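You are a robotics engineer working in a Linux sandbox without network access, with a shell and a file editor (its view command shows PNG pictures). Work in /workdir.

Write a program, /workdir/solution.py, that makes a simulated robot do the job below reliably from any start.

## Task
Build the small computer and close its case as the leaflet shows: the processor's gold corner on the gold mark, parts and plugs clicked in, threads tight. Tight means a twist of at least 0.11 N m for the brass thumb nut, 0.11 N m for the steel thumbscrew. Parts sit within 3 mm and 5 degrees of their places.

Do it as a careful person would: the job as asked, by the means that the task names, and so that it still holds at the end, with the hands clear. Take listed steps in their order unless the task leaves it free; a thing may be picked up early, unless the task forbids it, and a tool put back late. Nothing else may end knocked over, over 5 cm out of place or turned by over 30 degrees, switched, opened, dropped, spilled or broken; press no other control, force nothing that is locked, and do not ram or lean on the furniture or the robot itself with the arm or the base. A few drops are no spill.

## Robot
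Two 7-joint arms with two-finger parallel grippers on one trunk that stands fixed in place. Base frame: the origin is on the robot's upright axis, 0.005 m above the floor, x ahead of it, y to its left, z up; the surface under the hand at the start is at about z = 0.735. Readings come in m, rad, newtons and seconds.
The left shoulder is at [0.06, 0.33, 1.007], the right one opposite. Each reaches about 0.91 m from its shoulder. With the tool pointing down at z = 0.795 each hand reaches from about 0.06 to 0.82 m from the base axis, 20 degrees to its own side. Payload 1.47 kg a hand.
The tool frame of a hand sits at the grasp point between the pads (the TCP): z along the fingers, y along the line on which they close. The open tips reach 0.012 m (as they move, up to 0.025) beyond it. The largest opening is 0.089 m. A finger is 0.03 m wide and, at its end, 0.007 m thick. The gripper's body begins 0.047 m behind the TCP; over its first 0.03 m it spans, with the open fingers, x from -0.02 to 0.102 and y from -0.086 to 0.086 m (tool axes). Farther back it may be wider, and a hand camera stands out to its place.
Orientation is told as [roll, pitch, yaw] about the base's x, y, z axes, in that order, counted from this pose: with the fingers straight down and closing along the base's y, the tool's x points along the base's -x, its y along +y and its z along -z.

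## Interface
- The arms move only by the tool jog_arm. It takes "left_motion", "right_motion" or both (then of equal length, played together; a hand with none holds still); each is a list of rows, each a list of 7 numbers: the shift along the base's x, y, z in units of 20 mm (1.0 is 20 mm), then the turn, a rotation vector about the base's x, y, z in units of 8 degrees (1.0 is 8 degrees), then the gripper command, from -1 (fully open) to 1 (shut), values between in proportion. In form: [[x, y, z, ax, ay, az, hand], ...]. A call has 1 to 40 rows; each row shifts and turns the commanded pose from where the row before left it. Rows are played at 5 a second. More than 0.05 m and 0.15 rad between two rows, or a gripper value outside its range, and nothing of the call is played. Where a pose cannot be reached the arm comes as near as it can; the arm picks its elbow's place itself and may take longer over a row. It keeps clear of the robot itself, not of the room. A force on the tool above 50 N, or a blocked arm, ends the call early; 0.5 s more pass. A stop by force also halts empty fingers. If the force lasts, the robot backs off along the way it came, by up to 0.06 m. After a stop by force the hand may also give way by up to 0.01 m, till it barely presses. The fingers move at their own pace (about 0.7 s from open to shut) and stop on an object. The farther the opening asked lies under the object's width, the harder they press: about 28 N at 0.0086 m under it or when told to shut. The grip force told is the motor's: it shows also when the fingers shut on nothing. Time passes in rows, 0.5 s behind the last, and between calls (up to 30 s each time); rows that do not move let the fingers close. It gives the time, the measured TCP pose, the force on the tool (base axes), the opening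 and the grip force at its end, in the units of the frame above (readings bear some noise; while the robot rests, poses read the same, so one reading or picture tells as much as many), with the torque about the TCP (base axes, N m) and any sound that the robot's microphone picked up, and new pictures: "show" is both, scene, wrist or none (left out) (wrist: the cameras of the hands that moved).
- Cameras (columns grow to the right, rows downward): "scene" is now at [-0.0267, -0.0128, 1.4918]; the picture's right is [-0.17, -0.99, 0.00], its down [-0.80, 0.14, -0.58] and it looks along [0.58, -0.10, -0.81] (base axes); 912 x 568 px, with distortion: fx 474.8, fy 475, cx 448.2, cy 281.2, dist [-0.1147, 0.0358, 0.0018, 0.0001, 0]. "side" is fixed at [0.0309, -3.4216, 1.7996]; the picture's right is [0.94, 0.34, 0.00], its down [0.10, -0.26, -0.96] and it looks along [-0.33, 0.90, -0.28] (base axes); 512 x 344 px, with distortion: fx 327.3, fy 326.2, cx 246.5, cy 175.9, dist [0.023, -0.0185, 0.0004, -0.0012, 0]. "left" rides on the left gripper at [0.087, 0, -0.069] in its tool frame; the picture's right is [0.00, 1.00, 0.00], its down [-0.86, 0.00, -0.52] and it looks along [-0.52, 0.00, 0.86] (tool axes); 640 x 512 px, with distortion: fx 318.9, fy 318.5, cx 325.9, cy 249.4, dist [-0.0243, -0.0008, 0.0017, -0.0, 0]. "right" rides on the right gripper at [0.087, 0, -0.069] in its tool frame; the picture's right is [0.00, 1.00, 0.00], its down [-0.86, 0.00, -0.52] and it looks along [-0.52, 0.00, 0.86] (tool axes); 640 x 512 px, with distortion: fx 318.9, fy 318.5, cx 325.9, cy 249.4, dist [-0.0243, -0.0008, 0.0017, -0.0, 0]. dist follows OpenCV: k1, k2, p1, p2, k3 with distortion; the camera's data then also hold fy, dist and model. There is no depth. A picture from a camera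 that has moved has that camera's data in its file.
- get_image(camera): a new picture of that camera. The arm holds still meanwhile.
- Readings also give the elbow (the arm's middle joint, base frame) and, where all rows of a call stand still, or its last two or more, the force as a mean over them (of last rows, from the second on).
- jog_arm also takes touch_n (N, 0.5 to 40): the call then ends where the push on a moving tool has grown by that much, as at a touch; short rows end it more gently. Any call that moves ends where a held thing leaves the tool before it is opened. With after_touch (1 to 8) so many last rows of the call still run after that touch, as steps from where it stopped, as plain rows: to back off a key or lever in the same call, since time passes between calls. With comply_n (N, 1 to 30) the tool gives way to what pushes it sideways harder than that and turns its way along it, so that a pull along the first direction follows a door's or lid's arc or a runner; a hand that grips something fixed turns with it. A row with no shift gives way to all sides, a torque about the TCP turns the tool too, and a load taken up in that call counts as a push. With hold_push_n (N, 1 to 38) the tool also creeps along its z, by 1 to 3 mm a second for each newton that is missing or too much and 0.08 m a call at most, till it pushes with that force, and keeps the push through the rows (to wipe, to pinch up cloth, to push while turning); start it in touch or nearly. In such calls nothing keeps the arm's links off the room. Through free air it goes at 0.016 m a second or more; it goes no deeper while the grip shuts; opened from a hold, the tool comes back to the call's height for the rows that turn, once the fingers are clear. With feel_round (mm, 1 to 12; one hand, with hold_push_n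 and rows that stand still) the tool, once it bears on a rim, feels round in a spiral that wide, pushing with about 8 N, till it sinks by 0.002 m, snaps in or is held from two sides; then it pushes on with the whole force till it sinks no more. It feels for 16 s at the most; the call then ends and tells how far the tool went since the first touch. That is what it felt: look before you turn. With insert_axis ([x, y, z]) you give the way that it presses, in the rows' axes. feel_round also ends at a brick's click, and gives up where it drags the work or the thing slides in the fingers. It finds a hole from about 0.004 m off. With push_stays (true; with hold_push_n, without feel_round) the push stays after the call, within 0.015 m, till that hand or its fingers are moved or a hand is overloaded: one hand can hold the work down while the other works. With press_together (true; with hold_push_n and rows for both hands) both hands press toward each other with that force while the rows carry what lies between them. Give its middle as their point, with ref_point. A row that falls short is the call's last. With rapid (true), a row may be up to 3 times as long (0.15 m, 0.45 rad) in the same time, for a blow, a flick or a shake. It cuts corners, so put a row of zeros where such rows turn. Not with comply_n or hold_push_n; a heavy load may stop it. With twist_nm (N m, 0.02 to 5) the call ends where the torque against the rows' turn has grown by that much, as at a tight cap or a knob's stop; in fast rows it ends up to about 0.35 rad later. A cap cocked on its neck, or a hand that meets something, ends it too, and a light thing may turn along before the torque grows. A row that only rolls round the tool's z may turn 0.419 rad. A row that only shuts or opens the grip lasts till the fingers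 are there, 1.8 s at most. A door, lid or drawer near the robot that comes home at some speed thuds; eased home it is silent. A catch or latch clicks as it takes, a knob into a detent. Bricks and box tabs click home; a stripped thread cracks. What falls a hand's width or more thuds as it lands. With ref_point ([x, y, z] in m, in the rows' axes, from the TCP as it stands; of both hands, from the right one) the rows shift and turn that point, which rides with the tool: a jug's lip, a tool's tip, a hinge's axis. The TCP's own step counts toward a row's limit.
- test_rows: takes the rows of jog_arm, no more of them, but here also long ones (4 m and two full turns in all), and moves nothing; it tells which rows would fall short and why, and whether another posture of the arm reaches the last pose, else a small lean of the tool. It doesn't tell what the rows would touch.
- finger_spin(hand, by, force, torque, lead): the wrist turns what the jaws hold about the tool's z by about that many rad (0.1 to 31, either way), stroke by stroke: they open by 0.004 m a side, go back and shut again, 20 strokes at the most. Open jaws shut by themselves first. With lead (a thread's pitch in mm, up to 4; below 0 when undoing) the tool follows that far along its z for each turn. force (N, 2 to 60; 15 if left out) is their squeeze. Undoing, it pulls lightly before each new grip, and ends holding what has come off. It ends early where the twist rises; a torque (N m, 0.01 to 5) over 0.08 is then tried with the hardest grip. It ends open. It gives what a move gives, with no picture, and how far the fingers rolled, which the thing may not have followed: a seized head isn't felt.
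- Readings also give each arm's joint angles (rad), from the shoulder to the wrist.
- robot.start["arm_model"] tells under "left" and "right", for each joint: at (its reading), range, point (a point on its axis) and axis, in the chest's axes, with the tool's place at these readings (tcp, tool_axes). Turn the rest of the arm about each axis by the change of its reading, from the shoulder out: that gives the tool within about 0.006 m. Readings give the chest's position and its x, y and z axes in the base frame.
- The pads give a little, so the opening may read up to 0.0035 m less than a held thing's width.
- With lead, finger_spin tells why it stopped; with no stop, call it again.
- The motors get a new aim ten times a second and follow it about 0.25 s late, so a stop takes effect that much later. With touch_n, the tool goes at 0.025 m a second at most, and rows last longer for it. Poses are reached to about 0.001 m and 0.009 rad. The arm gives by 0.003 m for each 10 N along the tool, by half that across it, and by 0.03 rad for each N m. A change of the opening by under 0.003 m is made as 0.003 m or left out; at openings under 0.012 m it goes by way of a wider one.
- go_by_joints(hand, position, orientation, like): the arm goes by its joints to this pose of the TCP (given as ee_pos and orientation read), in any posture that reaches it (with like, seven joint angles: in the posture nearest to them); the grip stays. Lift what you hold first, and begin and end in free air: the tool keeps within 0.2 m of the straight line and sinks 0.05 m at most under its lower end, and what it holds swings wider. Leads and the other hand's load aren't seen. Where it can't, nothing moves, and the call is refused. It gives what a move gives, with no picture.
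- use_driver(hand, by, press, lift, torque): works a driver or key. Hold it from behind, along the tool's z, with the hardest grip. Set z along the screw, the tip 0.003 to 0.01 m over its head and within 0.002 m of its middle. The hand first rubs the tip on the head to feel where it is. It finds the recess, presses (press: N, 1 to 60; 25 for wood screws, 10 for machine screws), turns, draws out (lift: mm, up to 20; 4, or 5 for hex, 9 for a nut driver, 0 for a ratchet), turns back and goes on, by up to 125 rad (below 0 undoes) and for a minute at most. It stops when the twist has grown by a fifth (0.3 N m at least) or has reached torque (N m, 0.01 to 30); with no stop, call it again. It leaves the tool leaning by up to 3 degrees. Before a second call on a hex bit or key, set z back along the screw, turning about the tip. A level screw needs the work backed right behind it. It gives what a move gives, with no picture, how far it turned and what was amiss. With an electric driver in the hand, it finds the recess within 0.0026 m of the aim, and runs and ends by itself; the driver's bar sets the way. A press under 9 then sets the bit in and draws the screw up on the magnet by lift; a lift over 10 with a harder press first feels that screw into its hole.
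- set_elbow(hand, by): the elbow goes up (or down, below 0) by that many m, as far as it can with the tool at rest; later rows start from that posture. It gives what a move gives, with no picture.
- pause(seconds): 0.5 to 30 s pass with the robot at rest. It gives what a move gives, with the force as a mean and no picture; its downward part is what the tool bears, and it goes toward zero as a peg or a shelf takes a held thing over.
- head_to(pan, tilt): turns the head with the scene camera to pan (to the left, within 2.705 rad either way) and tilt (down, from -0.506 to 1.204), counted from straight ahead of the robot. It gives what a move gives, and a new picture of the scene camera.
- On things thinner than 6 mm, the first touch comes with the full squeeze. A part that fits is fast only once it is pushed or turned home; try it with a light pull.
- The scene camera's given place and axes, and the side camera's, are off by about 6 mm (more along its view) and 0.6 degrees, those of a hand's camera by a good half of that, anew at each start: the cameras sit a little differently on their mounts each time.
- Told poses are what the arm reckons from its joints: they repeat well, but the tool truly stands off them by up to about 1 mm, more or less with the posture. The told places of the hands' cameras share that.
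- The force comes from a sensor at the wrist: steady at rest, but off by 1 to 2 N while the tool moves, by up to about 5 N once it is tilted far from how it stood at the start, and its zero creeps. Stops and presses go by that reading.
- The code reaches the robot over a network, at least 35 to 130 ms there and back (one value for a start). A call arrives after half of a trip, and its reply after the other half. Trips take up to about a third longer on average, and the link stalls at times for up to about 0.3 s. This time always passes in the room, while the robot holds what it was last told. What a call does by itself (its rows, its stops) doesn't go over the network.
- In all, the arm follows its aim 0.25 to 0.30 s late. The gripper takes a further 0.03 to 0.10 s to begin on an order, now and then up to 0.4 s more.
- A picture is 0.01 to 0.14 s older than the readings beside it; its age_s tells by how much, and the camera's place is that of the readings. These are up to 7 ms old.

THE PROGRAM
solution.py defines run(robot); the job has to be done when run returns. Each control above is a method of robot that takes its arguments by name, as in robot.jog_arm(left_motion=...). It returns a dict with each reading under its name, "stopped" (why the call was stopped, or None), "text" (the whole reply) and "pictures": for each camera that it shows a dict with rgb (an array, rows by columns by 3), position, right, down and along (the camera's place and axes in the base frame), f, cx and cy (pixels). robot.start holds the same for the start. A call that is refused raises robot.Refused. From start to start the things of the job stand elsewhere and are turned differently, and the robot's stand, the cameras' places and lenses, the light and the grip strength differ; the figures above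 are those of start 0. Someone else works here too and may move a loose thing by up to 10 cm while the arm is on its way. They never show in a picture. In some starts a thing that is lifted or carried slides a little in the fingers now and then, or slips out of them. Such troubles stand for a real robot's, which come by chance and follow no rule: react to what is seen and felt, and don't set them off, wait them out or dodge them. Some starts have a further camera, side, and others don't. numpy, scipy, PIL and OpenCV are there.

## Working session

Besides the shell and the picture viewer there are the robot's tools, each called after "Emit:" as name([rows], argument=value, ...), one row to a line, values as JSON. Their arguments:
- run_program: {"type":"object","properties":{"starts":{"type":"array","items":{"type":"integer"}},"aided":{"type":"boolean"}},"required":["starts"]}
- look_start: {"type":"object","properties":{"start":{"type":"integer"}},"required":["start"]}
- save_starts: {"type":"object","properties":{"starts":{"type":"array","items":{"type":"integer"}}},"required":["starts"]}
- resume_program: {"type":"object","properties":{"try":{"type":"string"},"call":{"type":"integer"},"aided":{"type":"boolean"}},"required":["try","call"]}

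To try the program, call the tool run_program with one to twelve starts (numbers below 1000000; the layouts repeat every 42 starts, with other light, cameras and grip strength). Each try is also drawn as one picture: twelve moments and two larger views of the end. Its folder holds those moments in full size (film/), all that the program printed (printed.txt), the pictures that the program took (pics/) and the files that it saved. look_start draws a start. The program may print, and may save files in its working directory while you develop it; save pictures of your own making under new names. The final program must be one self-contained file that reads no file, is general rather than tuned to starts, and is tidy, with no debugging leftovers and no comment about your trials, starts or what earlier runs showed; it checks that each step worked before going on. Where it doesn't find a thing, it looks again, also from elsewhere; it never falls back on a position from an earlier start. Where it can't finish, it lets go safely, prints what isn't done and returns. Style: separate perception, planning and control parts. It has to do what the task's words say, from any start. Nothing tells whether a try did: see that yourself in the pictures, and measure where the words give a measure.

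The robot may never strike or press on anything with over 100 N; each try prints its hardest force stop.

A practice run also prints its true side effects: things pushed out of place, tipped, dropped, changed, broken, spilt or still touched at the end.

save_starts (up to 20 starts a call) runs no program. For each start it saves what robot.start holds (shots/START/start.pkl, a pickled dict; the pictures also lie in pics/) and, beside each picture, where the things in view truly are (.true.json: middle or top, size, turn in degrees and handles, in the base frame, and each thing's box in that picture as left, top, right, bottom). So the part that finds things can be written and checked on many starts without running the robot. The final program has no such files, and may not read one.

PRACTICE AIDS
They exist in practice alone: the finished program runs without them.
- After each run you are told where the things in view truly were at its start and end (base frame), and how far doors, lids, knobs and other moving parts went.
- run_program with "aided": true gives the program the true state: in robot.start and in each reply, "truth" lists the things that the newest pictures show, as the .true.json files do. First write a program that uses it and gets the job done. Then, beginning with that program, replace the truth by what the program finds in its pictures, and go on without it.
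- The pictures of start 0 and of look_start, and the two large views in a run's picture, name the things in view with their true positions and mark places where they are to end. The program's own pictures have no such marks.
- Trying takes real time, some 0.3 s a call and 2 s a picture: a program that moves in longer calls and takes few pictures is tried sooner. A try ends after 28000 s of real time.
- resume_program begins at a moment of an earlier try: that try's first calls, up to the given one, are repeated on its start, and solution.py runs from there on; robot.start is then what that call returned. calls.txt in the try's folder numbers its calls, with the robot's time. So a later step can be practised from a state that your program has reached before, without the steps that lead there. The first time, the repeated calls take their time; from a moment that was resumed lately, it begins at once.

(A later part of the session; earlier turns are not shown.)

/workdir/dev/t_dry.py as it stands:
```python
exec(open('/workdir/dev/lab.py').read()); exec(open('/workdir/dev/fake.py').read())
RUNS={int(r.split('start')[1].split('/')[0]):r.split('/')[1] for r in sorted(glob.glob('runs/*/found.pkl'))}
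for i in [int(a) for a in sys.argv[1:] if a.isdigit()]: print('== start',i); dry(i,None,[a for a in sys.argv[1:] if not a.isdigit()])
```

```bash
cd /workdir && cat src/m_paths.py src/c0_gripper.py src/c1_shapes.py; cat dev/exp.py
```

```text
HAND_BALLS = np.array([(0, side * y, z, r) for side in (-1, 1)
                       for y, z, r in ((0.015, 0.005, 0.025), (0.04, -0.005, 0.025), (0.06, -0.055, 0.03))]
                      + [(0, 0, -0.09, 0.055), (0.094, 0, -0.082, 0.025)])
FOLLOW_LIMIT = 1.0


class Reach:
    """Postures and joint paths of one arm that keep off the obstacles and off the other arm's balls."""

    def __init__(self, kinematics, obstacles, other_balls=None, load=None):
        self.kinematics, self.obstacles, self.other_balls = kinematics, obstacles, other_balls
        self.hand_balls = HAND_BALLS if load is None else np.vstack([HAND_BALLS, np.c_[load.corners(), np.full(8, 0.005)]])

    def balls(self, joints):
        """Places (postures by balls) and radii of the balls of the arm, then of the hand and its load."""
        tools, places = self.kinematics.forward(joints)
        return (np.concatenate([places, apply(tools, self.hand_balls[:, :3])], 1),
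                np.r_[self.kinematics.ball_radii, self.hand_balls[:, 3]])

    def room(self, joints, with_hand=True):
        """The clearance of each ball in each posture; without the hand, that counts against the other arm only."""
        places, radii = self.balls(joints)
        count = len(radii) if with_hand else len(self.kinematics.ball_radii)
        room = np.ones(places.shape[:2])
        room[:, :count] = self.obstacles.distance(places[:, :count])
        if self.other_balls is not None:
            others, other_radii = self.other_balls
            apart = cdist(places.reshape(-1, 3), others.reshape(-1, 3)) - np.tile(other_radii, len(others))
            room = np.minimum(room, apart.min(1).reshape(room.shape))
        return room - radii

    def hand_room(self, T):
        """The clearance of the hand and its load at a tool pose, or at each of an array of them."""
        return (self.obstacles.distance(apply(T, self.hand_balls[:, :3])) - self.hand_balls[:, 3]).min(-1)

    def above(self, T):
        """The tool pose, raised until the hand and its load are clear of the obstacles."""
        poses = np.array([shift(z=height) @ T for height in np.arange(0, 0.25, 0.01)])
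        room = self.hand_room(poses)
        return poses[np.argmax(room > min(0.02, room.max() - 0.003))]

    def strain(self, joints):
        """How awkward each posture is."""
        swivel = self.kinematics.swivel(self.kinematics.forward(joints)[1])
        return (0.5 * swivel ** 2 + 0.06 * joints[:, 2] ** 2 + 0.04 * joints[:, 4] ** 2
                + 32 * np.maximum(0, 0.25 - self.kinematics.margin(joints)) ** 2
                + 3 * np.maximum(0, 0.8 - joints[:, 3]) + 2 * np.maximum(0, 0.35 - np.abs(joints[:, 5])))

    def posture(self, poses, near=None, pull=0.05):
        """The best posture at the first pose from which the tool can go straight through the others, and its cost."""
        costs, later = 0, None
        for T in reversed(poses):
            joints = self.kinematics.postures(T)
            if not len(joints):
                return None, np.inf
            own = self.strain(joints)
            keep = np.argsort(own)[:70]
            joints, room = joints[keep], self.room(joints[keep], with_hand=False).min(1)
            own = np.where(room > 0.005, own[keep] / len(poses) + 1500 * np.maximum(0, 0.045 - room) ** 2, np.inf)
            if later is not None:
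                change = np.abs(joints[:, None] - later).max(2)
                own += (costs + np.where(change < FOLLOW_LIMIT, change ** 2, np.inf)).min(1)
            costs, later = own, joints
        if near is not None:
            costs = costs + pull * np.abs(later - near).max(1)
        return later[costs.argmin()], costs.min()

    def passable(self, start, end):
        """Whether the straight way between two postures is free."""
        room = self.room(np.linspace(start, end, 4 + int(np.abs(end - start).max() / 0.08)))
        return np.all(room > np.minimum(0.025, room[[0, -1]].min(0) - 0.004))

    def legs(self, start, end):
        """The straight way between two postures, cut into legs that are as direct as the robot demands."""
        tips, middle = self.kinematics.forward(np.linspace(start, end, 15))[0][:, :3, 3], (start + end) / 2
        if (tips[:, 2].min() > tips[[0, -1], 2].min() - 0.04
                and np.linalg.norm(tips - np.linspace(tips[0], tips[-1], 15), axis=1).max() < 0.17):
            return [end]
        return self.legs(start, middle) + self.legs(middle, end)

    def stopovers(self, start, end):
        """Postures near the way between two others, with the tool raised or drawn in."""
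        for arm_share, roll_share in ((0, 0), (1, 1), (0.5, 0.5), (0, 1), (1, 0), (0.5, 0), (0.5, 1)):
            joints = start + (end - start) * np.r_[[arm_share] * 6, roll_share]
            T = self.kinematics.forward(joints)[0][0]
            inward = unit((0.4, self.kinematics.shoulder[1] * 0.7, T[2, 3]) - T[:3, 3])
            for offset in (0 * Z, 0.07 * Z, 0.16 * Z, -0.1 * T[:3, 2], 0.04 * Z + 0.14 * inward, 0.22 * Z + 0.12 * inward):
                options = self.kinematics.postures(shift(*offset) @ T)
                if len(options):
                    options = options[np.argsort(np.sum((options - joints) ** 2, 1))[:30]]
                    yield options[np.minimum(self.room(options).min(1), 0.04).argmax()]

    def scattered(self, start, end):
        """Free postures scattered round the way between two others, most densely at its ends."""
        chance = np.random.default_rng(0)
        shares, spreads = chance.uniform(-0.5, 1.5, (1500, 1)).clip(0, 1), chance.uniform(0.1, 0.6, (1500, 1))
        joints = start + (end - start) * shares + spreads * chance.normal(size=(1500, 7))
        return joints[(self.kinematics.margin(joints) > 0.08) & (self.room(joints).min(1) > 0.03)][:150]

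    def route_among(self, nodes):
        """The quickest free way from the first of some postures to the second, or None."""
        times = 0.9 + cdist(nodes, nodes)
        for _ in range(8 * len(nodes)):
            length, before = dijkstra(times, indices=0, return_predecessors=True)
            if not np.isfinite(length[1]):
                break
            path = [1]
            while path[0]:
                path.insert(0, before[path[0]])
            blocked = next((leg for leg in zip(path, path[1:]) if not self.passable(*nodes[list(leg)])), None)
            if blocked is None:
                return [joints for leg in zip(path, path[1:]) for joints in self.legs(*nodes[list(leg)])]
            times[blocked] = np.inf
        return None

    def route(self, start, end, trail):
        """Postures to pass through on the way from one to another, or None. The trail by which the arm came may lead out again."""
        if self.passable(start, end):
            return self.legs(start, end)
        nodes = np.array([start, end, *trail, *(joints for joints in self.stopovers(start, end) if self.room(joints).min() > 0.015)])
        return self.route_among(nodes) or self.route_among(np.vstack([nodes, self.scattered(start, end)]))


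def tool_to_see(target, direction, distance, toward):
    """The tool pose that puts the camera at a distance from the target, on the `toward` side of the fingers."""
    sight = facing(-direction, toward, target + direction * distance)
    return sight @ turn(Z * np.pi / 2) @ turn(X * -8 * DEG) @ inverse(CAMERA_ON_TOOL)
BLACK, DARK, GREY, STEEL, WHITE = (22, 22, 22), (48, 48, 50), (135, 138, 148), (150, 150, 145), (215, 212, 200)
BOARD_GREEN, CARD_GREEN, RED, BLUE = (25, 70, 38), (30, 100, 50), (175, 35, 32), (35, 65, 150)
BRASS, ORANGE, BENCH_BLUE, ZINC = (175, 130, 45), (180, 100, 40), (125, 170, 205), (105, 108, 105)

NICKEL, COPPER = (150, 142, 125), (105, 60, 20)
WIDEST = 0.0888
CAMERA_ON_TOOL = facing((-0.517, 0, 0.856), Y, (0.087, 0, -0.069))


def strut(a, b, thickness, width):
    """A link of the gripper between two points (y, z) in mm."""
    a, b = np.array(a), np.array(b)
    link = box(width, np.linalg.norm(b - a) + 0.8 * thickness, thickness, DARK, sharp=False)
    return moved(shift_mm(0, *(a + b) / 2) @ turn(X * np.arctan2(*(b - a)[::-1])), link)


def tip_reach(opening):
    """How far the finger tips stand beyond the TCP: they swing on links 55 mm long."""
    return np.sqrt(0.055 ** 2 - (opening / 2 - 0.009) ** 2) - 0.0299


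@functools.lru_cache(200)
def gripper_shape(opening):
    """The hand in its tool frame; the two pads come first."""
    h, t = opening / 2 / MM, tip_reach(opening) / MM
    pivot, knuckle, elbow = (h + 9.5, t - 45), (h + 26, t - 60), (48 + h - h * h / 170, -42 - 0.2 * h - h * h / 125)
    finger = (box(31, (h, h + 6.8), (t - 39, t), DARK, sharp=False)
              + box(17, (h + 6, h + 13), (t - 42, t - 6), DARK, sharp=False)
              + strut(pivot, knuckle, 14, 17) + strut(knuckle, elbow, 12, 14) + strut(pivot, (20, -76), 13, 27))
    body = (box((-24, 31), 102, (-75, -48), WHITE, sharp=False) + box(78, 106, (-150, -75), WHITE, sharp=False)
            + rod(0, 0, (-250, -150), 90, WHITE, sharp=False))
    camera = box(29, 30, 29, DARK, sharp=False) + box((-70, 0), 14, 14, DARK, sharp=False)
    fingers = [solid for pair in zip(finger, moved(turn(Z * np.pi), finger)) for solid in pair]
    return Shape.of(fingers, body, moved(shift_mm(94, 0, -82) @ turn(Y * -31 * DEG), camera))
def spot(x, y, z, diameter, colour=BLACK):
    """A hole or print on a level face."""
    return rod(x, y, (z, z + 0.05), diameter, colour, hard=False)


def case_shape():
    """The open case with its board: x toward the rear wall, y to the left, z up from the bench."""
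    frame = (box(235, (-171.4, 172.4), (0, 5), DARK, sharp=False) + box((115, 116.5), (-169, 170), (5, 122), GREY)
             + box((-113, -111), (-168.3, 169.5), (5, 28), GREY) + box((-111, 115), (167.5, 169.5), (5, 28), GREY)
             + box((-111, 115), (-168.3, -166.3), (5, 28), GREY) + box((-10, 115), (-162.8, -82.2), (5, 45.3), STEEL)
             + well(span(98.3, 26), span(28, 61), (46, 74), 1.8, BLACK))
    for x, y in SCREW_PLACES:
        frame += box((96, 115), span(y, 16), (111, 122), GREY) + spot(x, y, 122, 4.6)
    for x, y in BAY_PLACES:
        frame += well(span(x, 8.6), span(y, 71.6), (5, 48), 1.7, ZINC)
    for x in (53.3, -21.2):
        frame += box(span(x, 12), (-81.5, -68.5), (5, 25.4), BLACK, sharp=False)
    for y in (146.5, 106.5):
        frame += box((106, 115), span(y, 15), (16, 24), GREY)
    board = box((-102, 110), (-61, 164.8), (14.4, 16), BOARD_GREEN) + box(span(-3, 48), span(54, 48), (16, 21.7), WHITE)
    for k, side in itertools.product(range(4), (-1, 1)):
        board += moved(shift_mm(-3, 54) @ turn(Z * k * np.pi / 2), box((20.6, 23.8), span(side * 16.5, 7), (21.7, 24.9), WHITE))
    for x, y in STUD_PLACES:
        board += rod(x, y, (16, 28), 9, STEEL) + rod(x, y, (28, 40.6), 4, STEEL)
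    for x in np.linspace(-28, 26, 7):
        board += rod(x, 94, (16, 23.4), 6.1, STEEL)
    for y in (2, -22):
        board += box(span(-3, 138.4), span(y, 6.5), (16, 22), BLACK)
        board += box(span(-70, 8), span(y, 6.4), (22, 33.3), WHITE) + box(span(64, 8), span(y, 6.4), (22, 33.3), WHITE)
    for y, top in (((50, 68), 42.5), ((28, 44), 33.4), ((6, 22), 44.3), ((-32, -2), 29.3)):
        board += box((86, 115), y, (16, top), STEEL)
    board += (well(span(-60, 32.8), span(130, 32.8), (16, 20.3), 1.9, BLACK) + box(span(-60, 22), span(130, 22), (16, 17), STEEL)
              + well(span(-85.8, 3.8), span(77, 20.8), (16, 23.7), 1.6, BLACK)
              + well(span(22, 50.8), span(-49, 9.8), (16, 23.4), 1.7, WHITE) + well(span(-60, 14.6), span(-50, 5.4), (16, 23), 1.5, RED)
              + well(span(60, 36.4), span(151, 3), (16, 24.3), 2.2, WHITE) + well(span(60, 22.4), span(111, 3), (16, 24.3), 2.2, WHITE))
    return Shape.of(frame, board)


def tray_shape():
    """The tray, from the middle of the processor's stand; its block has holes for nuts and screws."""
    return Shape.of(box(44, (-277, 33), (0, 4), GREY), box(30, (-272, -97), (4, TRAY_TOP), GREY), box(29, 29, (4, 16), GREY),
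                    well(span(0, 4), span(-57, 21), (4, 13.5), 2.8, GREY),
                    *(spot(0, y, TRAY_TOP, 9) for y in NUT_HOLES), *(spot(0, y, TRAY_TOP, 4.2) for y in SCREW_HOLES))


def card_rack_shape():
    solids = box(152, (-92, 86), (0, 4), GREY)
    for y in (63, 25):
        solids += box(100, span(y, 8), (4, 9), GREY, sharp=False)
    for y in (-14, -60):
        solids += box((-54, 48), span(y, 8), (4, 13), GREY, sharp=False) + box((-54, -45), span(y, 8), (4, 25), GREY, sharp=False)
    return Shape.of(solids)


def card_shape(colour, port_colour, tab):
    return Shape.of(box((-51.5, 50.6), 1.6, (8.5, 64.3), colour), box(span(-2, tab), 1.6, (0, 8.5), BRASS, sharp=False),
                    box((50.6, 51.6), (-16, 2), (8, 76), STEEL), box((32.6, 50.6), (-13.8, -0.8), (16, 56), port_colour),
                    box(span(-13.5, 16.2), (-2.3, -0.8), span(38, 16), BLACK))


def fan_shape():
    """The case fan, upright, with the struts of its hub toward +x."""
    face = spot(0, 0, 12.5, 56.6, (40, 65, 100)) + rod(0, 0, (12.5, 12.6), 25.2, WHITE, hard=False)
    for x, y in itertools.product((-25, 25), repeat=2):
        face += spot(x, y, 12.5, 4.1, DARK)
    struts = box(57, 3.4, (12.5, 12.6), WHITE, hard=False) + box(3.4, 57, (12.5, 12.6), WHITE, hard=False)
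    return Shape.of(box(25, 60, (0, 60), WHITE), moved(shift_mm(z=30) @ turn(Y * np.pi / 2), face + struts),
                    moved(shift_mm(z=30) @ turn(Y * -np.pi / 2), face))


def hood_shape():
    vents = [spot(x, y, 118.3, 5.3) for x in np.linspace(-64, 44, 13) for y in np.linspace(88, 142, 7)]
    handle = (70, 68, 62)
    return Shape.of(box(236, 346, (0, 118.3), DARK), box(span(-10, 17.4), 109, (140, 151.5), handle),
                    *(box(span(-10, 17.4), span(y, 11), (118.3, 140), handle) for y in (-49, 49)), *vents)


STUD_PLACES, SCREW_PLACES = ((41, 54), (-47, 54)), ((104, 80), (104, -79))
BAY_PLACES = ((-32.2, -123), (-62.2, -123), (-92.2, -123))
TRAY_TOP, NUT_HOLES, SCREW_HOLES = 17, (-117, -162), (-207, -252)

CASE, TRAY, CARD_RACK, HOOD, FAN = case_shape(), tray_shape(), card_rack_shape(), hood_shape(), fan_shape()
CASE_BULK = Shape.of(box(235, 345, (0, 50), GREY), box((83, 117), 340, (0, 122), GREY), box((-40, 83), (-165, -50), (0, 85), GREY))
BENCH = Shape.of(box((0, 710), (-1247, 0), (-30, 0), BENCH_BLUE))
WALLS = Shape.of(box(4000, (22, 500), (-700, 1500), WHITE), box((720, 1200), 4000, (-700, 1500), WHITE))
TRUNK = Shape.of(box((-100, 200), 940, (700, 745), DARK), box((-160, 0), 150, (700, 1560), DARK))
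LEAFLET = Shape.of(moved(turn(Y * 30 * DEG), box((0, 2), 420, (0, 297), WHITE)),
                   *(box((x, 150), 420, (0, 1.7 * x), GREY, sharp=False) for x in (25, 60, 100)))
FLOOR = Shape.of(box(9000, 9000, (-20, 0), (150, 140, 115), sharp=False))
DISK_RACK = Shape.of(box(116, 90, (0, 4), GREY), *(well(span(x, 8), span(0, 71.2), (4, 29.4), 2.7, GREY) for x in (-40, 0, 40)))
PROCESSOR = Shape.of(box(40, 40, (0, 1.9), CARD_GREEN), box(37, 37, (1.9, 4.8), (185, 182, 185)))
COOLER = Shape.of(box(58, 57, (3, 25.5), ZINC), box(58, 58, (25.5, 39.8), BLACK), box(36, 36, (0, 3), ORANGE, sharp=False),
                  box(106, 16, (1.5, 3.2), STEEL), spot(44, 0, 3.2, 5), spot(-44, 0, 3.2, 5), spot(0, 0, 39.8, 22, DARK))
HEAT_SINK = Shape.of(box(32, 32, (0, 4), COPPER), *(box(32, span(y, 1.4), (4, 19.7), COPPER) for y in np.linspace(-15.3, 15.3, 8)))
NUT = Shape.of(rod(0, 0, (0, 38.6), 8, BRASS), rod(0, 0, (38.6, 48.8), 18, BRASS))
SCREW = Shape.of(rod(0, 0, (0, 8.3), 3.5, NICKEL), rod(0, 0, (8.3, 12), 10.5, NICKEL), rod(0, 0, (12, 22), 18, NICKEL))
CELL = Shape.of(moved(shift_mm(z=10) @ turn(Y * np.pi / 2), rod(0, 0, 3.2, 20, STEEL)))
MEMORY = Shape.of(box(133, 1.4, (0, 31.5), BOARD_GREEN), box(124, 6.8, (8, 34), BLUE))
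SOUND_CARD, NETWORK_CARD = card_shape((140, 35, 35), BLACK, 21), card_shape(CARD_GREEN, STEEL, 35)
DISK = Shape.of(box(7, 70, (0, 100), DARK), box(7.1, 60, (27, 95.5), (175, 172, 165), hard=False))
POWER_PLUG = Shape.of(box(50, 9.2, (0, 7.2), BLACK), box(52, 10.6, (7.2, 29.3), DARK), rod(0, 0, (29.3, 37), 6.8, DARK))
DATA_PLUG = Shape.of(box(14, 4.9, (0, 7.2), BLACK), box(15.7, 7.6, (7.2, 29.3), RED), rod(0, 0, (29.3, 34.5), 6, RED))
ONLY={8:['proc','cooler','nut'],1:['proc','cooler','nut'],5:['hood','screw'],4:['hood','screw'],9:['hood','screw'],14:['hood','screw']}; ATTEMPTS=3; SKIP=True
def run(robot):
    N=int(os.getcwd().split('start')[-1]); B=Builder(robot); known='/workdir/known/%d.pkl'%N
    if SKIP and os.path.exists(known):
        M,F=pickle.load(open(known,'rb'))
        for h in B.hands: h.mount[:]=M[h.side]
        for t,T in zip(B.scene.things,F): t.T=T
        for h in B.hands: B.park(h)
    else:
        persist(B.survey); pickle.dump(({h.side:h.mount for h in B.hands},[t.T for t in B.scene.things]),open(known,'wb'))
    pickle.dump(({h.side:h.mount for h in B.hands},B.scene.case.T),open('cal.pkl','wb')); pickle.dump([t.T for t in B.scene.things],open('found.pkl','wb'))
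    pickle.dump({k:v for k,v in robot.start.items() if k!='pictures'},open(known.replace('.pkl','_start.pkl'),'wb'))
    log('survey cpu',time.process_time())
    for part in B.scene.parts:
        if N in ONLY and not any(o in part.name for o in ONLY[N]): continue
        TAG[0]=part.name.replace(' ','-'); log('PART',part.name,'cpu %.0f'%time.process_time()); before(B,part,N)
        try: persist(B.install,part)
        except Stuck as x: print('STUCK',part.name); [B.look(h) for h in B.hands]; return
        except Exception as x:
            print('FAILED',part.name,repr(x)[:80]); log('GAVE UP',traceback.format_exc())
            for h in B.hands:
                if h.part:
                    B.look(h)
                    if part.meeting is not None: return
                    try: persist(B.set_aside,h)
                    except Failed: h.let_go(h.width+0.01); h.jog([shift(z=0.05)@h.aim]); part.T=None
    persist(B.stand_clear); log('END cpu',time.process_time())
def before(B,part,N): pass
```

```bash
cd /workdir && cat src/a_geometry.py src/d_vision.py src/k_kinematics.py
```

```text
import collections
import functools
import itertools
from dataclasses import dataclass

import cv2
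import numpy as np
from scipy import ndimage
from scipy.optimize import least_squares
from scipy.sparse.csgraph import dijkstra
from scipy.spatial.distance import cdist
from scipy.spatial.transform import Rotation

MM = 1e-3
DEG = np.pi / 180
X, Y, Z = np.eye(3)


# ======================================================================================
# Geometry: poses are 4 x 4 matrices, lengths are in metres
# ======================================================================================

def unit(v):
    return v / np.maximum(np.linalg.norm(v, axis=-1, keepdims=True), 1e-12)


def wrap(angle):
    return (angle + np.pi) % (2 * np.pi) - np.pi


def pose(rotation=None, position=(0, 0, 0)):
    T = np.eye(4)
    if rotation is not None:
        T[:3, :3] = rotation
    T[:3, 3] = position
    return T


def shift(x=0.0, y=0.0, z=0.0):
    return pose(position=(x, y, z))


def shift_mm(x=0.0, y=0.0, z=0.0):
    return shift(x * MM, y * MM, z * MM)


def turn(rotvec):
    return pose(cv2.Rodrigues(np.asarray(rotvec, float))[0])


def inverse(T):
    return pose(T[:3, :3].T, -T[:3, :3].T @ T[:3, 3])


def rigid(T):
    """The pose without the rounding errors that long chains of products gather."""
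    return pose(Rotation.from_matrix(T[:3, :3]).as_matrix(), T[:3, 3])


def apply(T, points):
    """Points moved by a pose, or by each of an array of poses."""
    return np.asarray(points) @ np.swapaxes(T[..., :3, :3], -1, -2) + (T[:3, 3] if T.ndim == 2 else T[:, None, :3, 3])


def rotvec_of(T):
    return Rotation.from_matrix(T[:3, :3]).as_rotvec()


def step_between(A, B):
    """The shift and the turn, in the base's axes, that lead from one pose to another."""
    return np.r_[B[:3, 3] - A[:3, 3], rotvec_of(B @ inverse(A))]


def stepped(T, step):
    return pose((turn(step[3:]) @ T)[:3, :3], T[:3, 3] + step[:3])


def yaw_of(T):
    return np.arctan2(T[1, 0], T[0, 0])


def flat_pose(x, y, z, yaw):
    return shift(x, y, z) @ turn(Z * yaw)


def halfway(A, B):
    return pose((A @ turn(rotvec_of(inverse(A) @ B) / 2))[:3, :3], (A[:3, 3] + B[:3, 3]) / 2)


def gap(A, B):
    """Distance and angle between two poses."""
    return np.linalg.norm(A[:3, 3] - B[:3, 3]), np.linalg.norm(rotvec_of(inverse(A) @ B))


def axis_rotations(axis, angles):
    """One rotation matrix about the axis for each angle."""
    K = np.cross(np.eye(3), axis)
    angles = np.asarray(angles)[..., None, None]
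    return np.eye(3) + np.sin(angles) * K + (1 - np.cos(angles)) * (K @ K)


def angle_about(axis, a, b):
    """The angle about the axis that turns a toward b."""
    return np.arctan2(np.cross(a, b) @ axis, np.sum(a * b, -1) - (a @ axis) * (b @ axis))


def facing(along, toward, position=(0, 0, 0)):
    """The pose whose z is `along` and whose x leans to `toward`."""
    z = unit(np.asarray(along, float))
    y = unit(np.cross(z, toward))
    return pose(np.array([np.cross(y, z), y, z]).T, position)


def bearing(azimuth, tilt=90):
    """The direction that leans from straight up toward an azimuth, both in degrees."""
    return (turn(Z * azimuth * DEG) @ turn(Y * tilt * DEG))[:3, 2]
# ======================================================================================
# Perception: pictures, and fitting shapes to the edges in them
# ======================================================================================

LUMA = np.array([0.3, 0.5, 0.2], np.float32)


class View:
    """A picture of a hand's camera. `mount` is that camera's calibrated error, shared by its views."""

    def __init__(self, picture, mount, blinds):
        self.rgb = np.ascontiguousarray(picture["rgb"], np.uint8)
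        axes = np.array([picture["right"], picture["down"], picture["along"]]).T
        self.told = pose(Rotation.from_matrix(axes).as_matrix(), picture["position"])
        self.K = np.array([[picture["f"], 0, picture["cx"]], [0, picture.get("fy", picture["f"]), picture["cy"]], [0, 0, 1]])
        self.dist = np.array(picture.get("dist", np.zeros(5)), float)
        self.mount, self.blinds = mount, blinds

    @classmethod
    def imagined(cls, T):
        """A blank view from a camera pose, for telling what would be in sight."""
        blank = dict(zip(("right", "down", "along", "position"), T[:3].T), rgb=np.zeros((512, 640, 3), np.uint8), f=320, cx=320, cy=256)
        return cls(blank, np.eye(4), FLOOR[:0])

    @property
    def T(self):
        return self.told @ self.mount

    @property
    def eye(self):
        return self.T[:3, 3]

    def correct(self, change):
        self.told, self.blinds = change @ self.told, self.blinds.at(change)

    def project(self, points):
        local = apply(inverse(self.T), points)
        x, y = np.moveaxis(np.clip(local[..., :2] / np.maximum(local[..., 2:], 1e-4), -1.6, 1.6), -1, 0)
        k1, k2, p1, p2 = self.dist[:4]
        r2 = x * x + y * y
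        bulge = 1 + k1 * r2 + k2 * r2 * r2
        return np.stack([self.K[0, 0] * (x * bulge + 2 * p1 * x * y + p2 * (r2 + 2 * x * x)) + self.K[0, 2],
                         self.K[1, 1] * (y * bulge + p1 * (r2 + 2 * y * y) + 2 * p2 * x * y) + self.K[1, 2]], -1)

    def shows(self, pixels, border=3):
        return np.all((pixels >= border) & (pixels < np.array(self.rgb.shape[1::-1]) - 1 - border), -1)

    def sample(self, pixels):
        """Colours at a two-dimensional array of pixels."""
        low, high = np.maximum(pixels.min((0, 1)) - 3, 0).astype(int), (pixels.max((0, 1)) + 4).astype(int)
        smooth = cv2.GaussianBlur(self.rgb[low[1]:high[1], low[0]:high[0]].astype(np.float32), (0, 0), 0.6)
        return cv2.remap(smooth, (pixels - low).astype(np.float32), None, cv2.INTER_LINEAR, borderMode=cv2.BORDER_REPLICATE)


class Edges:
    """The edges of a placed shape that one view shows, with the change of colour expected across each."""
    STEP = 0.5

    def __init__(self, view, shape, scenery, spacing):
        eye, focal = view.eye, view.K[0, 0]
        points, tangents, owners = shape.outline(eye, spacing / focal)
        keep = view.shows(view.project(points)) & (np.abs(np.sum(unit(points - eye) * tangents, 1)) < 0.95)
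        points, tangents, owners = points[keep], tangents[keep], owners[keep]
        depth = np.linalg.norm(points - eye, axis=1)
        rays = unit(points - eye)
        across = unit(np.cross(rays, tangents))
        world = Shape.join([shape, scenery, view.blinds])
        distance, index, normal = (a.reshape(2, len(points), *a.shape[1:]) for a in
                                   world.cast(eye, np.concatenate([rays + s * across / focal for s in (-0.2, 0.2)])))
        colour = world.colour[index] * (0.62 + 0.38 * normal[..., 2:])
        contrast = 2 * (colour[1] - colour[0]) / (colour.sum(0) + 40) * (index.min(0) >= 0)[:, None]
        keep = ((distance.min(0) > depth * (1 - 3 / focal)) & (index == owners).any(0)
                & ((np.abs(contrast).max(1) > 0.15) | (np.sum(normal[0] * normal[1], 1) < 0.5)))
        self.view, self.points, self.owners, self.contrast = view, points[keep], owners[keep], contrast[keep]
        self.inward = np.diff((index[:, keep] < len(shape)).astype(int), axis=0)[0]
        self.pixels = view.project(self.points)
        self.along = unit(view.project(self.points + tangents[keep] * 1e-4) - self.pixels)
        self.normal = self.along[:, ::-1] * (1, -1)
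        gain = np.sum((view.project(self.points + across[keep] * 1e-4) - self.pixels) * self.normal, 1) / 1e-4
        self.normal *= np.sign(gain)[:, None]
        self.pull = across[keep] * np.abs(gain)[:, None]
        self.weight = np.clip(np.abs(self.contrast).max(1) / 0.6, 0.35, 1)

    def jacobian(self, T):
        """Pixels that each edge moves across itself for a shift and turn of the shape in its own frame."""
        pull = self.pull @ T[:3, :3]
        return np.c_[pull, np.cross(apply(inverse(T), self.points), pull)]

    def response(self, reach):
        """How much the picture looks like each edge at offsets of up to `reach` pixels across it."""
        count = int(reach / self.STEP) + 1
        if not len(self.points):
            return np.zeros((0, 2 * count - 1), np.float32)
        line = self.pixels[:, None] + self.normal[:, None] * (np.arange(-count, count + 1) * self.STEP)[:, None]
        profile = self.view.sample(np.concatenate([line + s * self.along[:, None] for s in (-1, 0, 1)], 1))
        profile = profile.reshape(len(line), 3, -1, 3).mean(1)
        slope = (profile[:, 2:] - profile[:, :-2]) / (profile.mean(1, keepdims=True) + 20)
        light, expected = slope @ LUMA, self.contrast @ LUMA
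        light = np.where(np.abs(expected)[:, None] > 0.55, np.maximum(light * np.sign(expected)[:, None], 0), 0.7 * np.abs(light))
        tint = self.contrast - self.contrast.mean(1, keepdims=True)
        tint /= np.maximum(np.linalg.norm(tint, axis=1, keepdims=True), 0.25)
        return np.maximum(light + np.einsum("nsc,nc->ns", slope, tint), 0).astype(np.float32)


def twisted(T, twist):
    return rigid(T @ pose(turn(twist[3:])[:3, :3], twist[:3]))


def twist_between(A, B):
    D = inverse(A) @ B
    return np.r_[D[:3, 3], rotvec_of(D)]


def freedom(T, shifts, turns, frame=None):
    """How far a pose may be off (mm along, degrees about a frame's axes), as twists in its own frame."""
    local = inverse(T) @ (shift(*T[:3, 3]) if frame is None else frame)
    axes, origin = local[:3, :3].T, local[:3, 3]
    twists = np.block([[axes, np.zeros((3, 3))], [np.cross(origin, axes), axes]])
    sizes = np.r_[np.broadcast_to(shifts, 3) * MM, np.broadcast_to(turns, 3) * DEG]
    return (twists * sizes[:, None])[sizes > 0]


def peaks(response):
    """Offsets (pixels) and strengths (0 to 1) of the local maxima in rows of edge responses."""
    before, here, after = response[:, :-2], response[:, 1:-1], response[:, 2:]
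    is_peak = (here > before) & (here >= after)
    nudge = np.clip((after - before) / (2 * np.maximum(2 * here - before - after, 1e-6)), -0.5, 0.5)
    offsets = (np.arange(here.shape[1]) - here.shape[1] // 2 + nudge) * Edges.STEP
    return offsets, is_peak * here ** 2 / (here ** 2 + 0.05 ** 2)


@dataclass
class Fit:
    """A fitted pose; support is the share of the expected edges that the pictures show in place."""
    T: np.ndarray
    support: float = 0.0
    count: int = 0
    covariance: np.ndarray = None
    colour: float = 0.0

    @property
    def merit(self):
        return self.support * (0.3 + self.colour) * min(1, self.count / 80)


def search_edges(edges, T, free, tries):
    """The offsets (in units of the freedom, up to two) at which the edges best meet the pictures."""
    J = np.concatenate([e.jacobian(T) for e in edges]) @ free.T
    weight = np.concatenate([e.weight for e in edges])
    sway = np.sqrt(np.mean(J ** 2, 0))
    reach = float(np.clip(2.2 * np.linalg.norm(J, axis=1).max(), 4, 45))
    response = np.concatenate([e.response(reach) for e in edges])
    thin = slice(None, None, 1 + len(J) // 400)
    J, weight, response = J[thin].astype(np.float32), weight[thin].astype(np.float32), response[thin]
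    response = response / (response + 0.08)
    response -= 0.6 * ndimage.uniform_filter1d(response, 17, axis=1)
    rows, random = np.arange(len(J)) * response.shape[1], np.random.default_rng(0)
    offsets = np.vstack([np.zeros(len(free)), random.uniform(-2, 2, (2500, len(free)))])
    mesh = (np.prod(np.maximum(4 * sway, 1)) / len(offsets)) ** (1 / max(1, np.sum(4 * sway > 1)))
    for blur in (max(mesh, 1), max(mesh / 2, 0.7), max(mesh / 4, 0.4)):
        table = ndimage.maximum_filter1d(response, 1 + 2 * int(blur), axis=1).ravel()
        cells = np.clip(offsets.astype(np.float32) @ J.T / Edges.STEP + response.shape[1] / 2, 0, response.shape[1] - 1)
        ranked, best = offsets[np.argsort(-(table[cells.astype(np.int32) + rows] @ weight))[:200]], []
        while len(ranked) and len(best) < 6:
            best.append(ranked[0])
            ranked = ranked[np.linalg.norm((ranked - ranked[0]) * sway, axis=1) > max(1.2, blur)]
        scatter = random.normal(size=(150 * len(best), len(free))) * np.minimum(0.7 * blur / (sway + 1e-6), 0.7)
        offsets = np.vstack([best, np.clip(np.repeat(best, 150, 0) + scatter, -2.3, 2.3)])
    return best[:tries]


def settle_edges(edges, T, free, offset, reach):
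    """Robust least squares from an offset: the step to take, the support and the step's covariance."""
    J = np.concatenate([e.jacobian(T) for e in edges]) @ free.T
    weight = np.concatenate([e.weight for e in edges])
    places, strength = peaks(np.concatenate([e.response(reach) for e in edges]))
    step, rows = np.zeros(len(free)), np.arange(len(J))
    for width in np.geomspace(reach / 2.5, 0.6, 6):
        pull = strength / (1 + ((places - (J @ step)[:, None]) / width) ** 2) ** 2
        nearest = pull.argmax(1)
        weighted = J.T * (pull[rows, nearest] * weight) * 2
        information = weighted @ J + np.eye(len(free))
        step = np.linalg.solve(information, weighted @ places[rows, nearest] - offset)
    met = strength * np.exp(-((places - (J @ step)[:, None]) / 0.9) ** 4)
    return step, met.max(1) @ weight / weight.sum(), np.linalg.inv(information)


def fit_shape(shape, guess, free, views, scenery, spacing=4.0, tries=1):
    """The pose near a guess, within the given freedom, at which the shape's edges meet the pictures."""
    def edges_at(offset):
        T = twisted(guess, offset @ free)
        edges = [Edges(view, shape.at(T), scenery, spacing) for view in views]
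        return T, edges, sum(len(e.points) for e in edges)

    best = Fit(guess)
    T, edges, count = edges_at(np.zeros(len(free)))
    if count < 10:
        return best
    for offset in search_edges(edges, T, free, tries) if tries else [np.zeros(len(free))]:
        for reach in (5, 3):
            T, edges, count = edges_at(offset)
            if count < 10:
                break
            step, support, covariance = settle_edges(edges, T, free, offset, reach)
            offset = offset + step
        else:
            if support > best.support:
                best = Fit(twisted(guess, offset @ free), support, count, free.T @ covariance @ free)
    return best
# ======================================================================================
# Planning: postures, paths, grasps and viewpoints
# ======================================================================================

TIGHTEST_FOLD = 2.85  # of the elbow: beyond it the wrist meets the arm's own foot
JOINT_STIFFNESS = np.array((1200, 1200, 800, 800, 800, 640, 640))
TOOL_GIVE = np.diag((0.17 * MM, 0.17 * MM, 0.3 * MM, 0.028, 0.028, 0.028))


class Kinematics:
    """Closed-form kinematics of one arm, built from the model that the robot tells."""

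    def __init__(self, model, chest):
        self.at = np.array(model["at"])
        self.low, self.high = np.array(model["range"]).T
        self.high[3] = TIGHTEST_FOLD
        self.points = apply(chest, model["point"])
        self.axes = unit(np.array(model["axis"]) @ chest[:3, :3].T)
        tool_axes = Rotation.from_matrix(np.array(model["tool_axes"]).T).as_matrix()
        self.tool = chest @ pose(tool_axes, model["tcp"])
        shoulder, upper, elbow, wrist, flange = self.points[[0, 2, 3, 4, 6]]
        hinge, ahead, across = self.axes[3], self.axes[4] * np.sign(self.axes[4] @ (wrist - elbow)), self.axes[5]
        balls = [(2, elbow, 0.06), (4, wrist, 0.055), (1, shoulder - 0.07 * self.axes[1], 0.065),
                 (2, (shoulder + upper) / 2, 0.065), (3, elbow + 0.095 * hinge, 0.06),
                 (3, wrist - 0.27 * ahead + 0.07 * hinge, 0.055), (4, wrist + 0.035 * across, 0.055),
                 (4, wrist - 0.085 * ahead + 0.035 * across, 0.05), (5, wrist - 0.02 * across, 0.055),
                 (5, flange - self.axes[6] * ((flange - wrist) @ self.axes[6]), 0.055), (5, flange, 0.05)]
        balls += [(3, wrist - back * ahead, 0.055) for back in (0.12, 0.18, 0.25)]
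        self.ball_links, self.ball_places, self.ball_radii = (np.array(column) for column in zip(*balls))
        self.shoulder = shoulder

    def forward(self, joints):
        """Tool poses and the places of the balls that stand for the arm, for an array of postures."""
        angles = np.atleast_2d(joints) - self.at
        T, places = np.eye(4), np.zeros((len(angles), len(self.ball_links), 3))
        for link, (axis, point, angle) in enumerate(zip(self.axes, self.points, angles.T)):
            step = np.tile(np.eye(4), (len(angles), 1, 1))
            step[:, :3, :3] = axis_rotations(axis, angle)
            step[:, :3, 3] = point - step[:, :3, :3] @ point
            T = T @ step
            places[:, self.ball_links == link] = apply(T, self.ball_places[self.ball_links == link])
        return T @ self.tool, places

    def give(self, joints):
        """How far the tool is shifted and turned by each newton that pushes on it."""
        T, *nudged = self.forward(joints + 1e-4 * np.eye(8, 7, -1))[0]
        J = np.array([step_between(T, other) for other in nudged]).T / 1e-4
        return (J / JOINT_STIFFNESS @ J.T + TOOL_GIVE)[:, :3]

    @staticmethod
    def _two_turns(first, second, v, w, branch):
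        """Angles a, b with rot(first, a) rot(second, b) v = w for square axes (NaN if none)."""
        along_first, along_second = w @ first, v @ second
        with np.errstate(invalid="ignore"):
            across = branch * np.sqrt(np.sum(v * v, -1) - along_first ** 2 - along_second ** 2 + 1e-9)
        middle = np.outer(along_first, first) + np.outer(along_second, second) \
            + np.outer(across, np.cross(first, second))
        return angle_about(first, middle, w), angle_about(second, v, middle)

    def postures(self, T, count=150):
        """All postures within the joints' ranges that reach T, sampled along the last joint."""
        S, E, W, F = self.points[[0, 3, 4, 6]]
        a = self.axes
        t7 = np.tile(np.linspace(self.low[6], self.high[6], count) - self.at[6], 4)
        wrist_branch, shoulder_branch = np.repeat([[1, 1, -1, -1], [1, -1, 1, -1]], count, axis=1)
        G = T @ inverse(self.tool)
        R6 = G[:3, :3] @ axis_rotations(a[6], -t7)
        reach = S - apply(G, F) - R6 @ (W - F)
        upper, fore = np.linalg.norm(S - E), np.linalg.norm(W - E)
        bend = angle_about(a[3], S - E, W - E)
        with np.errstate(invalid="ignore"):
            t4 = np.sign(bend) * np.arccos((upper ** 2 + fore ** 2 - np.sum(reach ** 2, 1)) / (2 * upper * fore)) - bend
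        t5, t6 = self._two_turns(a[4], a[5], np.einsum("nji,nj->ni", R6, reach),
                                 axis_rotations(a[3], -t4) @ (S - E) + E - W, wrist_branch)
        R3 = R6 @ axis_rotations(a[5], -t6) @ axis_rotations(a[4], -t5) @ axis_rotations(a[3], -t4)
        t1, t2 = self._two_turns(a[0], a[1], np.tile(a[2], (len(t7), 1)), R3 @ a[2], shoulder_branch)
        t3 = angle_about(a[2], a[1], axis_rotations(a[1], -t2) @ axis_rotations(a[0], -t1) @ R3 @ a[1])
        middle = (self.low + self.high) / 2
        joints = middle + wrap(np.stack([t1, t2, t3, t4, t5, t6, t7], 1) + self.at - middle)
        return joints[self.margin(joints) > 0]

    def margin(self, joints):
        """How far each posture is from the nearest end of a joint's range."""
        return np.minimum(joints - self.low, self.high - joints).min(-1)

    def swivel(self, places):
        """How far the elbow is swung from straight up, about the line from shoulder to wrist."""
        elbow, line = places[:, 0] - self.shoulder, unit(places[:, 1] - self.shoulder)
        side = unit(np.cross(Z, line))
        return np.arctan2(np.sum(elbow * side, 1), np.sum(elbow * np.cross(line, side), 1))
```

```bash
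cd /workdir && cat dev/fake.py dev/devlog.py dev/dry.sh; cat build.sh
```

```text
class Fake:
    """kinematic stand-in"""
    class Refused(Exception): pass
    def __init__(s,i):
        s.start=pickle.load(open(f'/workdir/shots/{i}/start.pkl' if i<12 else f'/workdir/known/{i}_start.pkl','rb')); s.d=dict(s.start,stopped=None); s.d.pop('arm_model'); s.d['pictures']=pickle.load(open('/workdir/shots/0/start.pkl','rb'))['pictures']; s.H={k:Hand(s,k,s.d) for k in('left','right')}
    def go_by_joints(s,hand,position,orientation,like): s.d.update({hand+'_ee_pos':position,hand+'_orientation':orientation,hand+'_joint angles':like}); s.d['time']+=2.5; s.d['stopped']=None; return dict(s.d)
    def jog_arm(s,**k):
        far={}
        for side,h in s.H.items():
            T=h.T
            for r in k.get(side+'_motion',[]):
                T=pose((turn(np.array(r[3:6])*8*DEG)@T)[:3,:3],T[:3,3]+np.array(r[:3])*.02); s.d[side+'_width']=max((1-r[6])*WIDEST/2,s.w.get(side,0)); s.d['time']+=.2
            if side+'_motion' in k:
                Q=h.kinematics.postures(T)
                while not len(Q): T=stepped(T,0.2*step_between(T,h.T)); Q=h.kinematics.postures(T); far['out of reach']=1
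                q=Q[np.abs(Q-h.joints).max(1).argmin()]
                s.go_by_joints(side,T[:3,3],Rotation.from_matrix((T@TOOL_DOWN)[:3,:3]).as_euler('xyz'),q); s.d['time']-=2
        s.last=str(k.keys()); return dict(s.d,stopped='twist' if 'twist_nm' in k else None,**far)
    last=''; w={}
    def finger_spin(s,**k): return dict(s.d,stopped='torque asked')
    def get_image(s,camera): return s.d
def dry(i,run,only=()):
    global save_view,ATTEMPTS
    save_view=lambda *a:None; ATTEMPTS=3
    R=Fake(i); B=Builder(R); S=B.scene; F=pickle.load(open(f'/workdir/known/{i}.pkl','rb'))[1]
    def fc(v): S.case.T=F[0]; S.bench.T=F[1]; S.leaflet.T=F[0]@shift(.18,.33); return True
    def ff(v):
        log('views',len(v))
        for t,T in zip(S.things,F): t.T=T
        return True
    S.find_case=fc; S.calibrate=lambda v:True; S.find_fixtures=ff; S.find_loose=lambda p,v:setattr(p,'astray',False) or 1; S.follow=lambda *a,**k:True; S.anchor=lambda v:[np.eye(4)]*len(v)
    g=B.grasp
    def grasp(st,p,*a): R.w[st.hand.side]=st.grip.width; return g(st,p,*a)
    B.grasp=grasp; S.settle=lambda *a:None; sd=B.screw_down; B.screw_down=lambda *a:sd(*a) or True; ph=B.press_home; B.press_home=lambda p:ph(p) or B.planner.pressing(p) is not None
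    def pr(h,*a): h.clicked=True; return 0
    B.press=pr; ld=B.lay_down
    def lay(h):
        p=h.part; ld(h); m=apply(p.T,p.middle); r=min((flat_pose(0,0,S.level,a*DEG)@r for r in p.rests() for a in range(0,360,5)),key=lambda T:min(gap(T@w,p.T)[1] for w in p.twins)); p.T=shift(*(m-apply(r,p.middle))[:2])@r
    B.lay_down=lay
    B.survey()
    for p in S.parts:
        t=time.time(); log('PART',p.name)
        try:
            if not only or any(o in p.name for o in only): persist(B.install,p)
        except Exception as e: log('GAVEUP',p.name,e if isinstance(e,Failed) else traceback.format_exc())
        for h in B.hands: h.part=None
        p.T=S.case.T@p.seat; p.seated=True; p.home=('case',p.seat); log('  cpu %.1f'%(time.time()-t))
    log('calls',NCALL[0],'time',R.d['time']); return B
def state(i,upto=None):
    """builder with the scene of start i, parts before `upto` seated, hands parked"""
    global save_view
    save_view=lambda *a:None
    R=Fake(i); B=Builder(R); S=B.scene
    for t,T in zip(S.things,pickle.load(open(f'/workdir/known/{i}.pkl','rb'))[1]): t.T=T
    for h in B.hands: h.swing(B.planner.parked[h])
    for p in S.parts:
        if upto is None or upto in p.name: return B,S,B.planner,p
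        p.T=S.case.T@p.seat; p.seated=True; p.home=('case',p.seat)
import pickle, time, traceback, os
cv2.setNumThreads(1)
LOG=open('log.txt','w')
np.set_printoptions(precision=2,suppress=True,linewidth=200,legacy='1.25')
def log(*a): print(*a,file=LOG,flush=True)
NCALL=[0]; TAG=['survey']
PLAIN=('time','stopped','text','pictures','short','truth','chest position','chest axes','head pan, tilt')
def pp(T): return np.r_[T[:3,3]*1e3,Rotation.from_matrix(T[:3,:3]).as_euler('xyz',degrees=True)].round(1)
def tw(A,B): return (twist_between(A,B)*np.repeat((1e3,1/DEG),3)).round(2)
def log_call(hand,control,aim,arguments,reply):
    NCALL[0]+=1
    extra={k:v for k,v in reply.items() if k not in PLAIN and not k.startswith(('left_','right_','stopped','stops so')) and 'joints allow' not in k}
    opts={k:v for k,v in arguments.items() if k not in('hand','position','orientation','like','insert_axis') and 'motion' not in k}
    log('      #%d t=%.1f'%(NCALL[0],reply['time']),hand.side[0].upper(),control[:3],opts or '','p',(hand.T[:3,3]*1e3).round(1),'err',None if aim is None else ((hand.T-aim)[:3,3]*1e3).round(1),'F',hand.force.round(1),'w %.1f'%(hand.width*1e3),(reply['stopped'] or '').replace('the force on the tool changed by as much as was asked','TOUCH').split('; the commanded')[0],extra or '')
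def save_view(v,hand):
    NCALL[0]+=1; v.n=NCALL[0]
    pickle.dump(dict(rgb=v.rgb,told=v.told,K=v.K,dist=v.dist,tool=hand.T,width=hand.width,side=hand.side,q=hand.joints,tag=TAG[0],blinds=[getattr(v.blinds,n) for n in Shape.FIELDS]),open('v_%03d_%s_%s.pkl'%(NCALL[0],hand.side,TAG[0]),'wb'))
def note_fit(scene,part,fit,views):
    if views: pickle.dump(dict(part=part.name,guess=part.T,T=fit.T,views=[(v.n,v.T) for v in views],things=[t.T for t in scene.things]),open('f_%03d_%s%s.pkl'%(NCALL[0],TAG[0],'' if isinstance(part,Part) else '_holder'),'wb'))
#!/bin/bash
cd /workdir; export OMP_NUM_THREADS=1 OPENBLAS_NUM_THREADS=1
python3 dev/t_dry.py "$@" 2>&1 | tee /tmp/dry_$1.out | grep -vE "^      #|over seat|down\?|clicked|pressed|started|centre by|RESULT|watch $|FELT|top at|cpu" | sed 's/\[[^]]*\]//g' | tr -d '\n' | sed 's/PART/\n/g; s/== /\n==/g; s/  */ /g' | grep -E "==|pick|FAILED|GAVEUP" | cut -c1-${W:-400}
#!/bin/bash
# usage: build.sh [dev-main.py] ; FINAL=1 strips #DEV lines
cd /workdir
python3 - "$@" <<'P'
import sys,glob,os
parts=[open(f).read().rstrip('\n') for f in sorted(glob.glob('src/*.py'))]
if os.environ.get('FINAL'):
    text='\n'.join(l for l in '\n\n\n'.join(parts).split('\n') if not l.endswith('#DEV'))+'\n'
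else:
    text='\n\n\n'.join(parts+[open(f).read() for f in ['dev/devlog.py']+sys.argv[1:]])
open('solution.py','w').write(text); compile(text,'solution.py','exec')
P
```

```bash
cd /workdir; grep -l "left the tool" runs/*/log.txt; for f in $(grep -l "left the tool" runs/*/log.txt); do echo == $f; grep -m1 -B4 -A1 "left the tool" $f | cut -c1-190; done; grep -h "^calibrate" runs/016_start1[2-4]/log.txt | sed 's/\[[^]]*\] \[[^]]*\] rms/rms/' | cut -c1-220
```

```text
runs/012_start0/log.txt
runs/014_start6/log.txt
runs/015_start8/log.txt
runs/017_start1/log.txt
runs/017_start8/log.txt
== runs/012_start0/log.txt
      #161 t=438.7 L jog  p [553.7 168.2 873.8] err [ 0.2 -0.2  0.1] F [0.3 0.1 0.3] w 30.4  
      #162 t=440.3 L jog  p [472.7 206.5 938.4] err [-0.  -0.2  0.6] F [ 0.2 -0.2  0.2] w 30.4  
    follow front thumb nut near 0.56 far 0.51 c 0.21 n 88 moved [ 1.25 -0.6   0.89  0.12  1.75 -0.2 ]
  hand over 0 cost 3.48 + 0.56 [548.7 125.5 856.8 179.6  45.9 -90.5] [549.2 174.6 872.2 134.1  -0.   -0. ]
      #164 t=443.5 R go_  p [551.8  50.  919.6] err [0.  0.6 0.4] F [-0.3  1.1  1.5] w 0.0 stopped (right hand): the held thing left the tool {'heard': 'thud'}
FAILED front thumb nut the right arm was stopped on its way
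== runs/014_start6/log.txt
    follow case fan near 0.71 far 0.71 c 0.75 n 356 moved [ 1.13  0.15  0.39  0.    0.01 -0.13]
      #700 t=1600.1 L jog  p [597.2 -28.2 889.2] err [-0.5 -0.2 -0.3] F [0.1 0.9 1.1] w 68.8  
      #701 t=1602.7 L jog {'touch_n': 6} p [600.9 -29.1 854.5] err [-0.1 -0.4 -0.2] F [-1.3  1.3  1.5] w 69.2  
      #702 t=1604.3 L jog  p [601.4 -28.8 855.7] err [ 0.4 -0.1  1. ] F [-0.5  0.6  3.3] w 60.0  
      #703 t=1605.6 L jog  p [601.6 -28.8 884.9] err [ 0.6 -0.1  0.2] F [0.1 0.7 1. ] w 20.7 stopped in row 5 (left hand): the held thing left the tool 
FAILED it slipped out of the fingers
== runs/015_start8/log.txt
      #5 t=8.6 R jog {'touch_n': 6} p [475.5  80.5 778.4] err [-0.4 -0.4 -0.1] F [-0.1 -0.1 -0.1] w 20.8  
      #6 t=9.8 R jog  p [475.6  80.5 778.5] err [-0.3 -0.4  0. ] F [ 0.1 -0.1  0.1] w 3.2  
      #7 t=11.4 R jog  p [476.1  81.1 808.1] err [ 0.2  0.2 -0.4] F [-0.1  0.1 -0.2] w 1.9  
  seat cost 0.02 open 21.1 [ 574.3   85.2  790.6 -180.    -0.1   76. ]
      #8 t=12.2 R jog  p [475.8  80.6 821.4] err [-0.1 -0.3 -7.1] F [-0.1 -0.4 -0.3] w 0.0 stopped in row 1 (right hand): the held thing left the tool 
FAILED it slipped out of the fingers
== runs/017_start1/log.txt
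    anchor 0.67 1632 [-1.18 -0.83  0.24  0.2   0.08  0.03] 0.70 1069 [ 0.44 -0.22 -0.01  0.   -0.04  0.03]
    follow processor near 0.70 far 0.70 c 0.74 n 387 moved [ 0.29  0.09  0.52  0.09 -1.01 -0.33]
  over seat [ 1.09  0.76 10.27 -0.29 -1.1   0.39]
      #80 t=124.2 R jog  p [523.  -54.1 794.9] err [-0.5 -0.  -0. ] F [-0.2  0.1  0. ] w 37.5  
      #81 t=126.0 R jog {'touch_n': 3} p [523.4 -53.1 792. ] err [-0.1  1.   5.3] F [ 0.1 -0.5  1.6] w 0.0 stopped in row 6 (right hand): the held thing left the tool 
FAILED <run_path>.Failed: it slipped out of the fingers
== runs/017_start8/log.txt
<run_path>.Failed: the processor did not go into its seat

      #82 t=174.7 R jog  p [650.1  42.7 848. ] err [ 0.2 -0.  -0.3] F [ 0.   0.  -1.1] w 37.6  
  set aside [ 477.2 -207.   765.5  180.     0.    90. ]
      #83 t=177.0 R go_  p [645.3  12.9 867.2] err [155.3 179.9 -27.7] F [ 0.9 -1.   0.7] w 0.0 stopped (right hand): the held thing left the tool 
      #84 t=182.4 R jog  p [ 487.8 -164.9  892.7] err [-2.2  2.1 -2.2] F [ 0.2  0.2 -0.3] w 0.0  
calibrate 18 rms 0.6 [-2.14  0.52  0.19  0.06  0.07  7.22 -1.17  3.14  0.02  0.94  1.92 -7.27 -0.46  1.83 -4.98 -0.44  2.71  4.01]
calibrate 18 rms 0.57 [-0.03  0.    0.01  0.   -0.02 -0.1  -1.17  3.19  0.02  1.07  1.92 -7.19 -0.54  1.69 -5.05 -0.81  2.91  4.12]
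calibrate 18 rms 0.6 [ 1.8  -3.43  0.54  0.03  0.17  3.49  2.54 -2.43 -1.25 -0.52  1.36 -1.31 -1.79  2.32  4.61 -0.29 -4.16 -0.93]
calibrate 18 rms 0.6 [-0.01  0.01  0.01 -0.01  0.04  0.01  2.52 -2.44 -1.26 -0.54  1.4  -1.29 -1.72  2.26  4.59 -0.41 -4.32 -1.05]
calibrate 18 rms 0.62 [-0.7   0.14 -0.37  0.17 -0.18 -1.83  2.12  0.88 -0.58  0.61 -5.8   0.6  -0.4  -1.23  0.75 -3.68 -1.13 -0.98]
calibrate 18 rms 0.58 [-0.01  0.    0.01 -0.01  0.04 -0.01  2.19  0.9  -0.6   0.66 -6.    0.56 -0.45 -1.21  0.74 -3.67 -1.05 -0.94]
```

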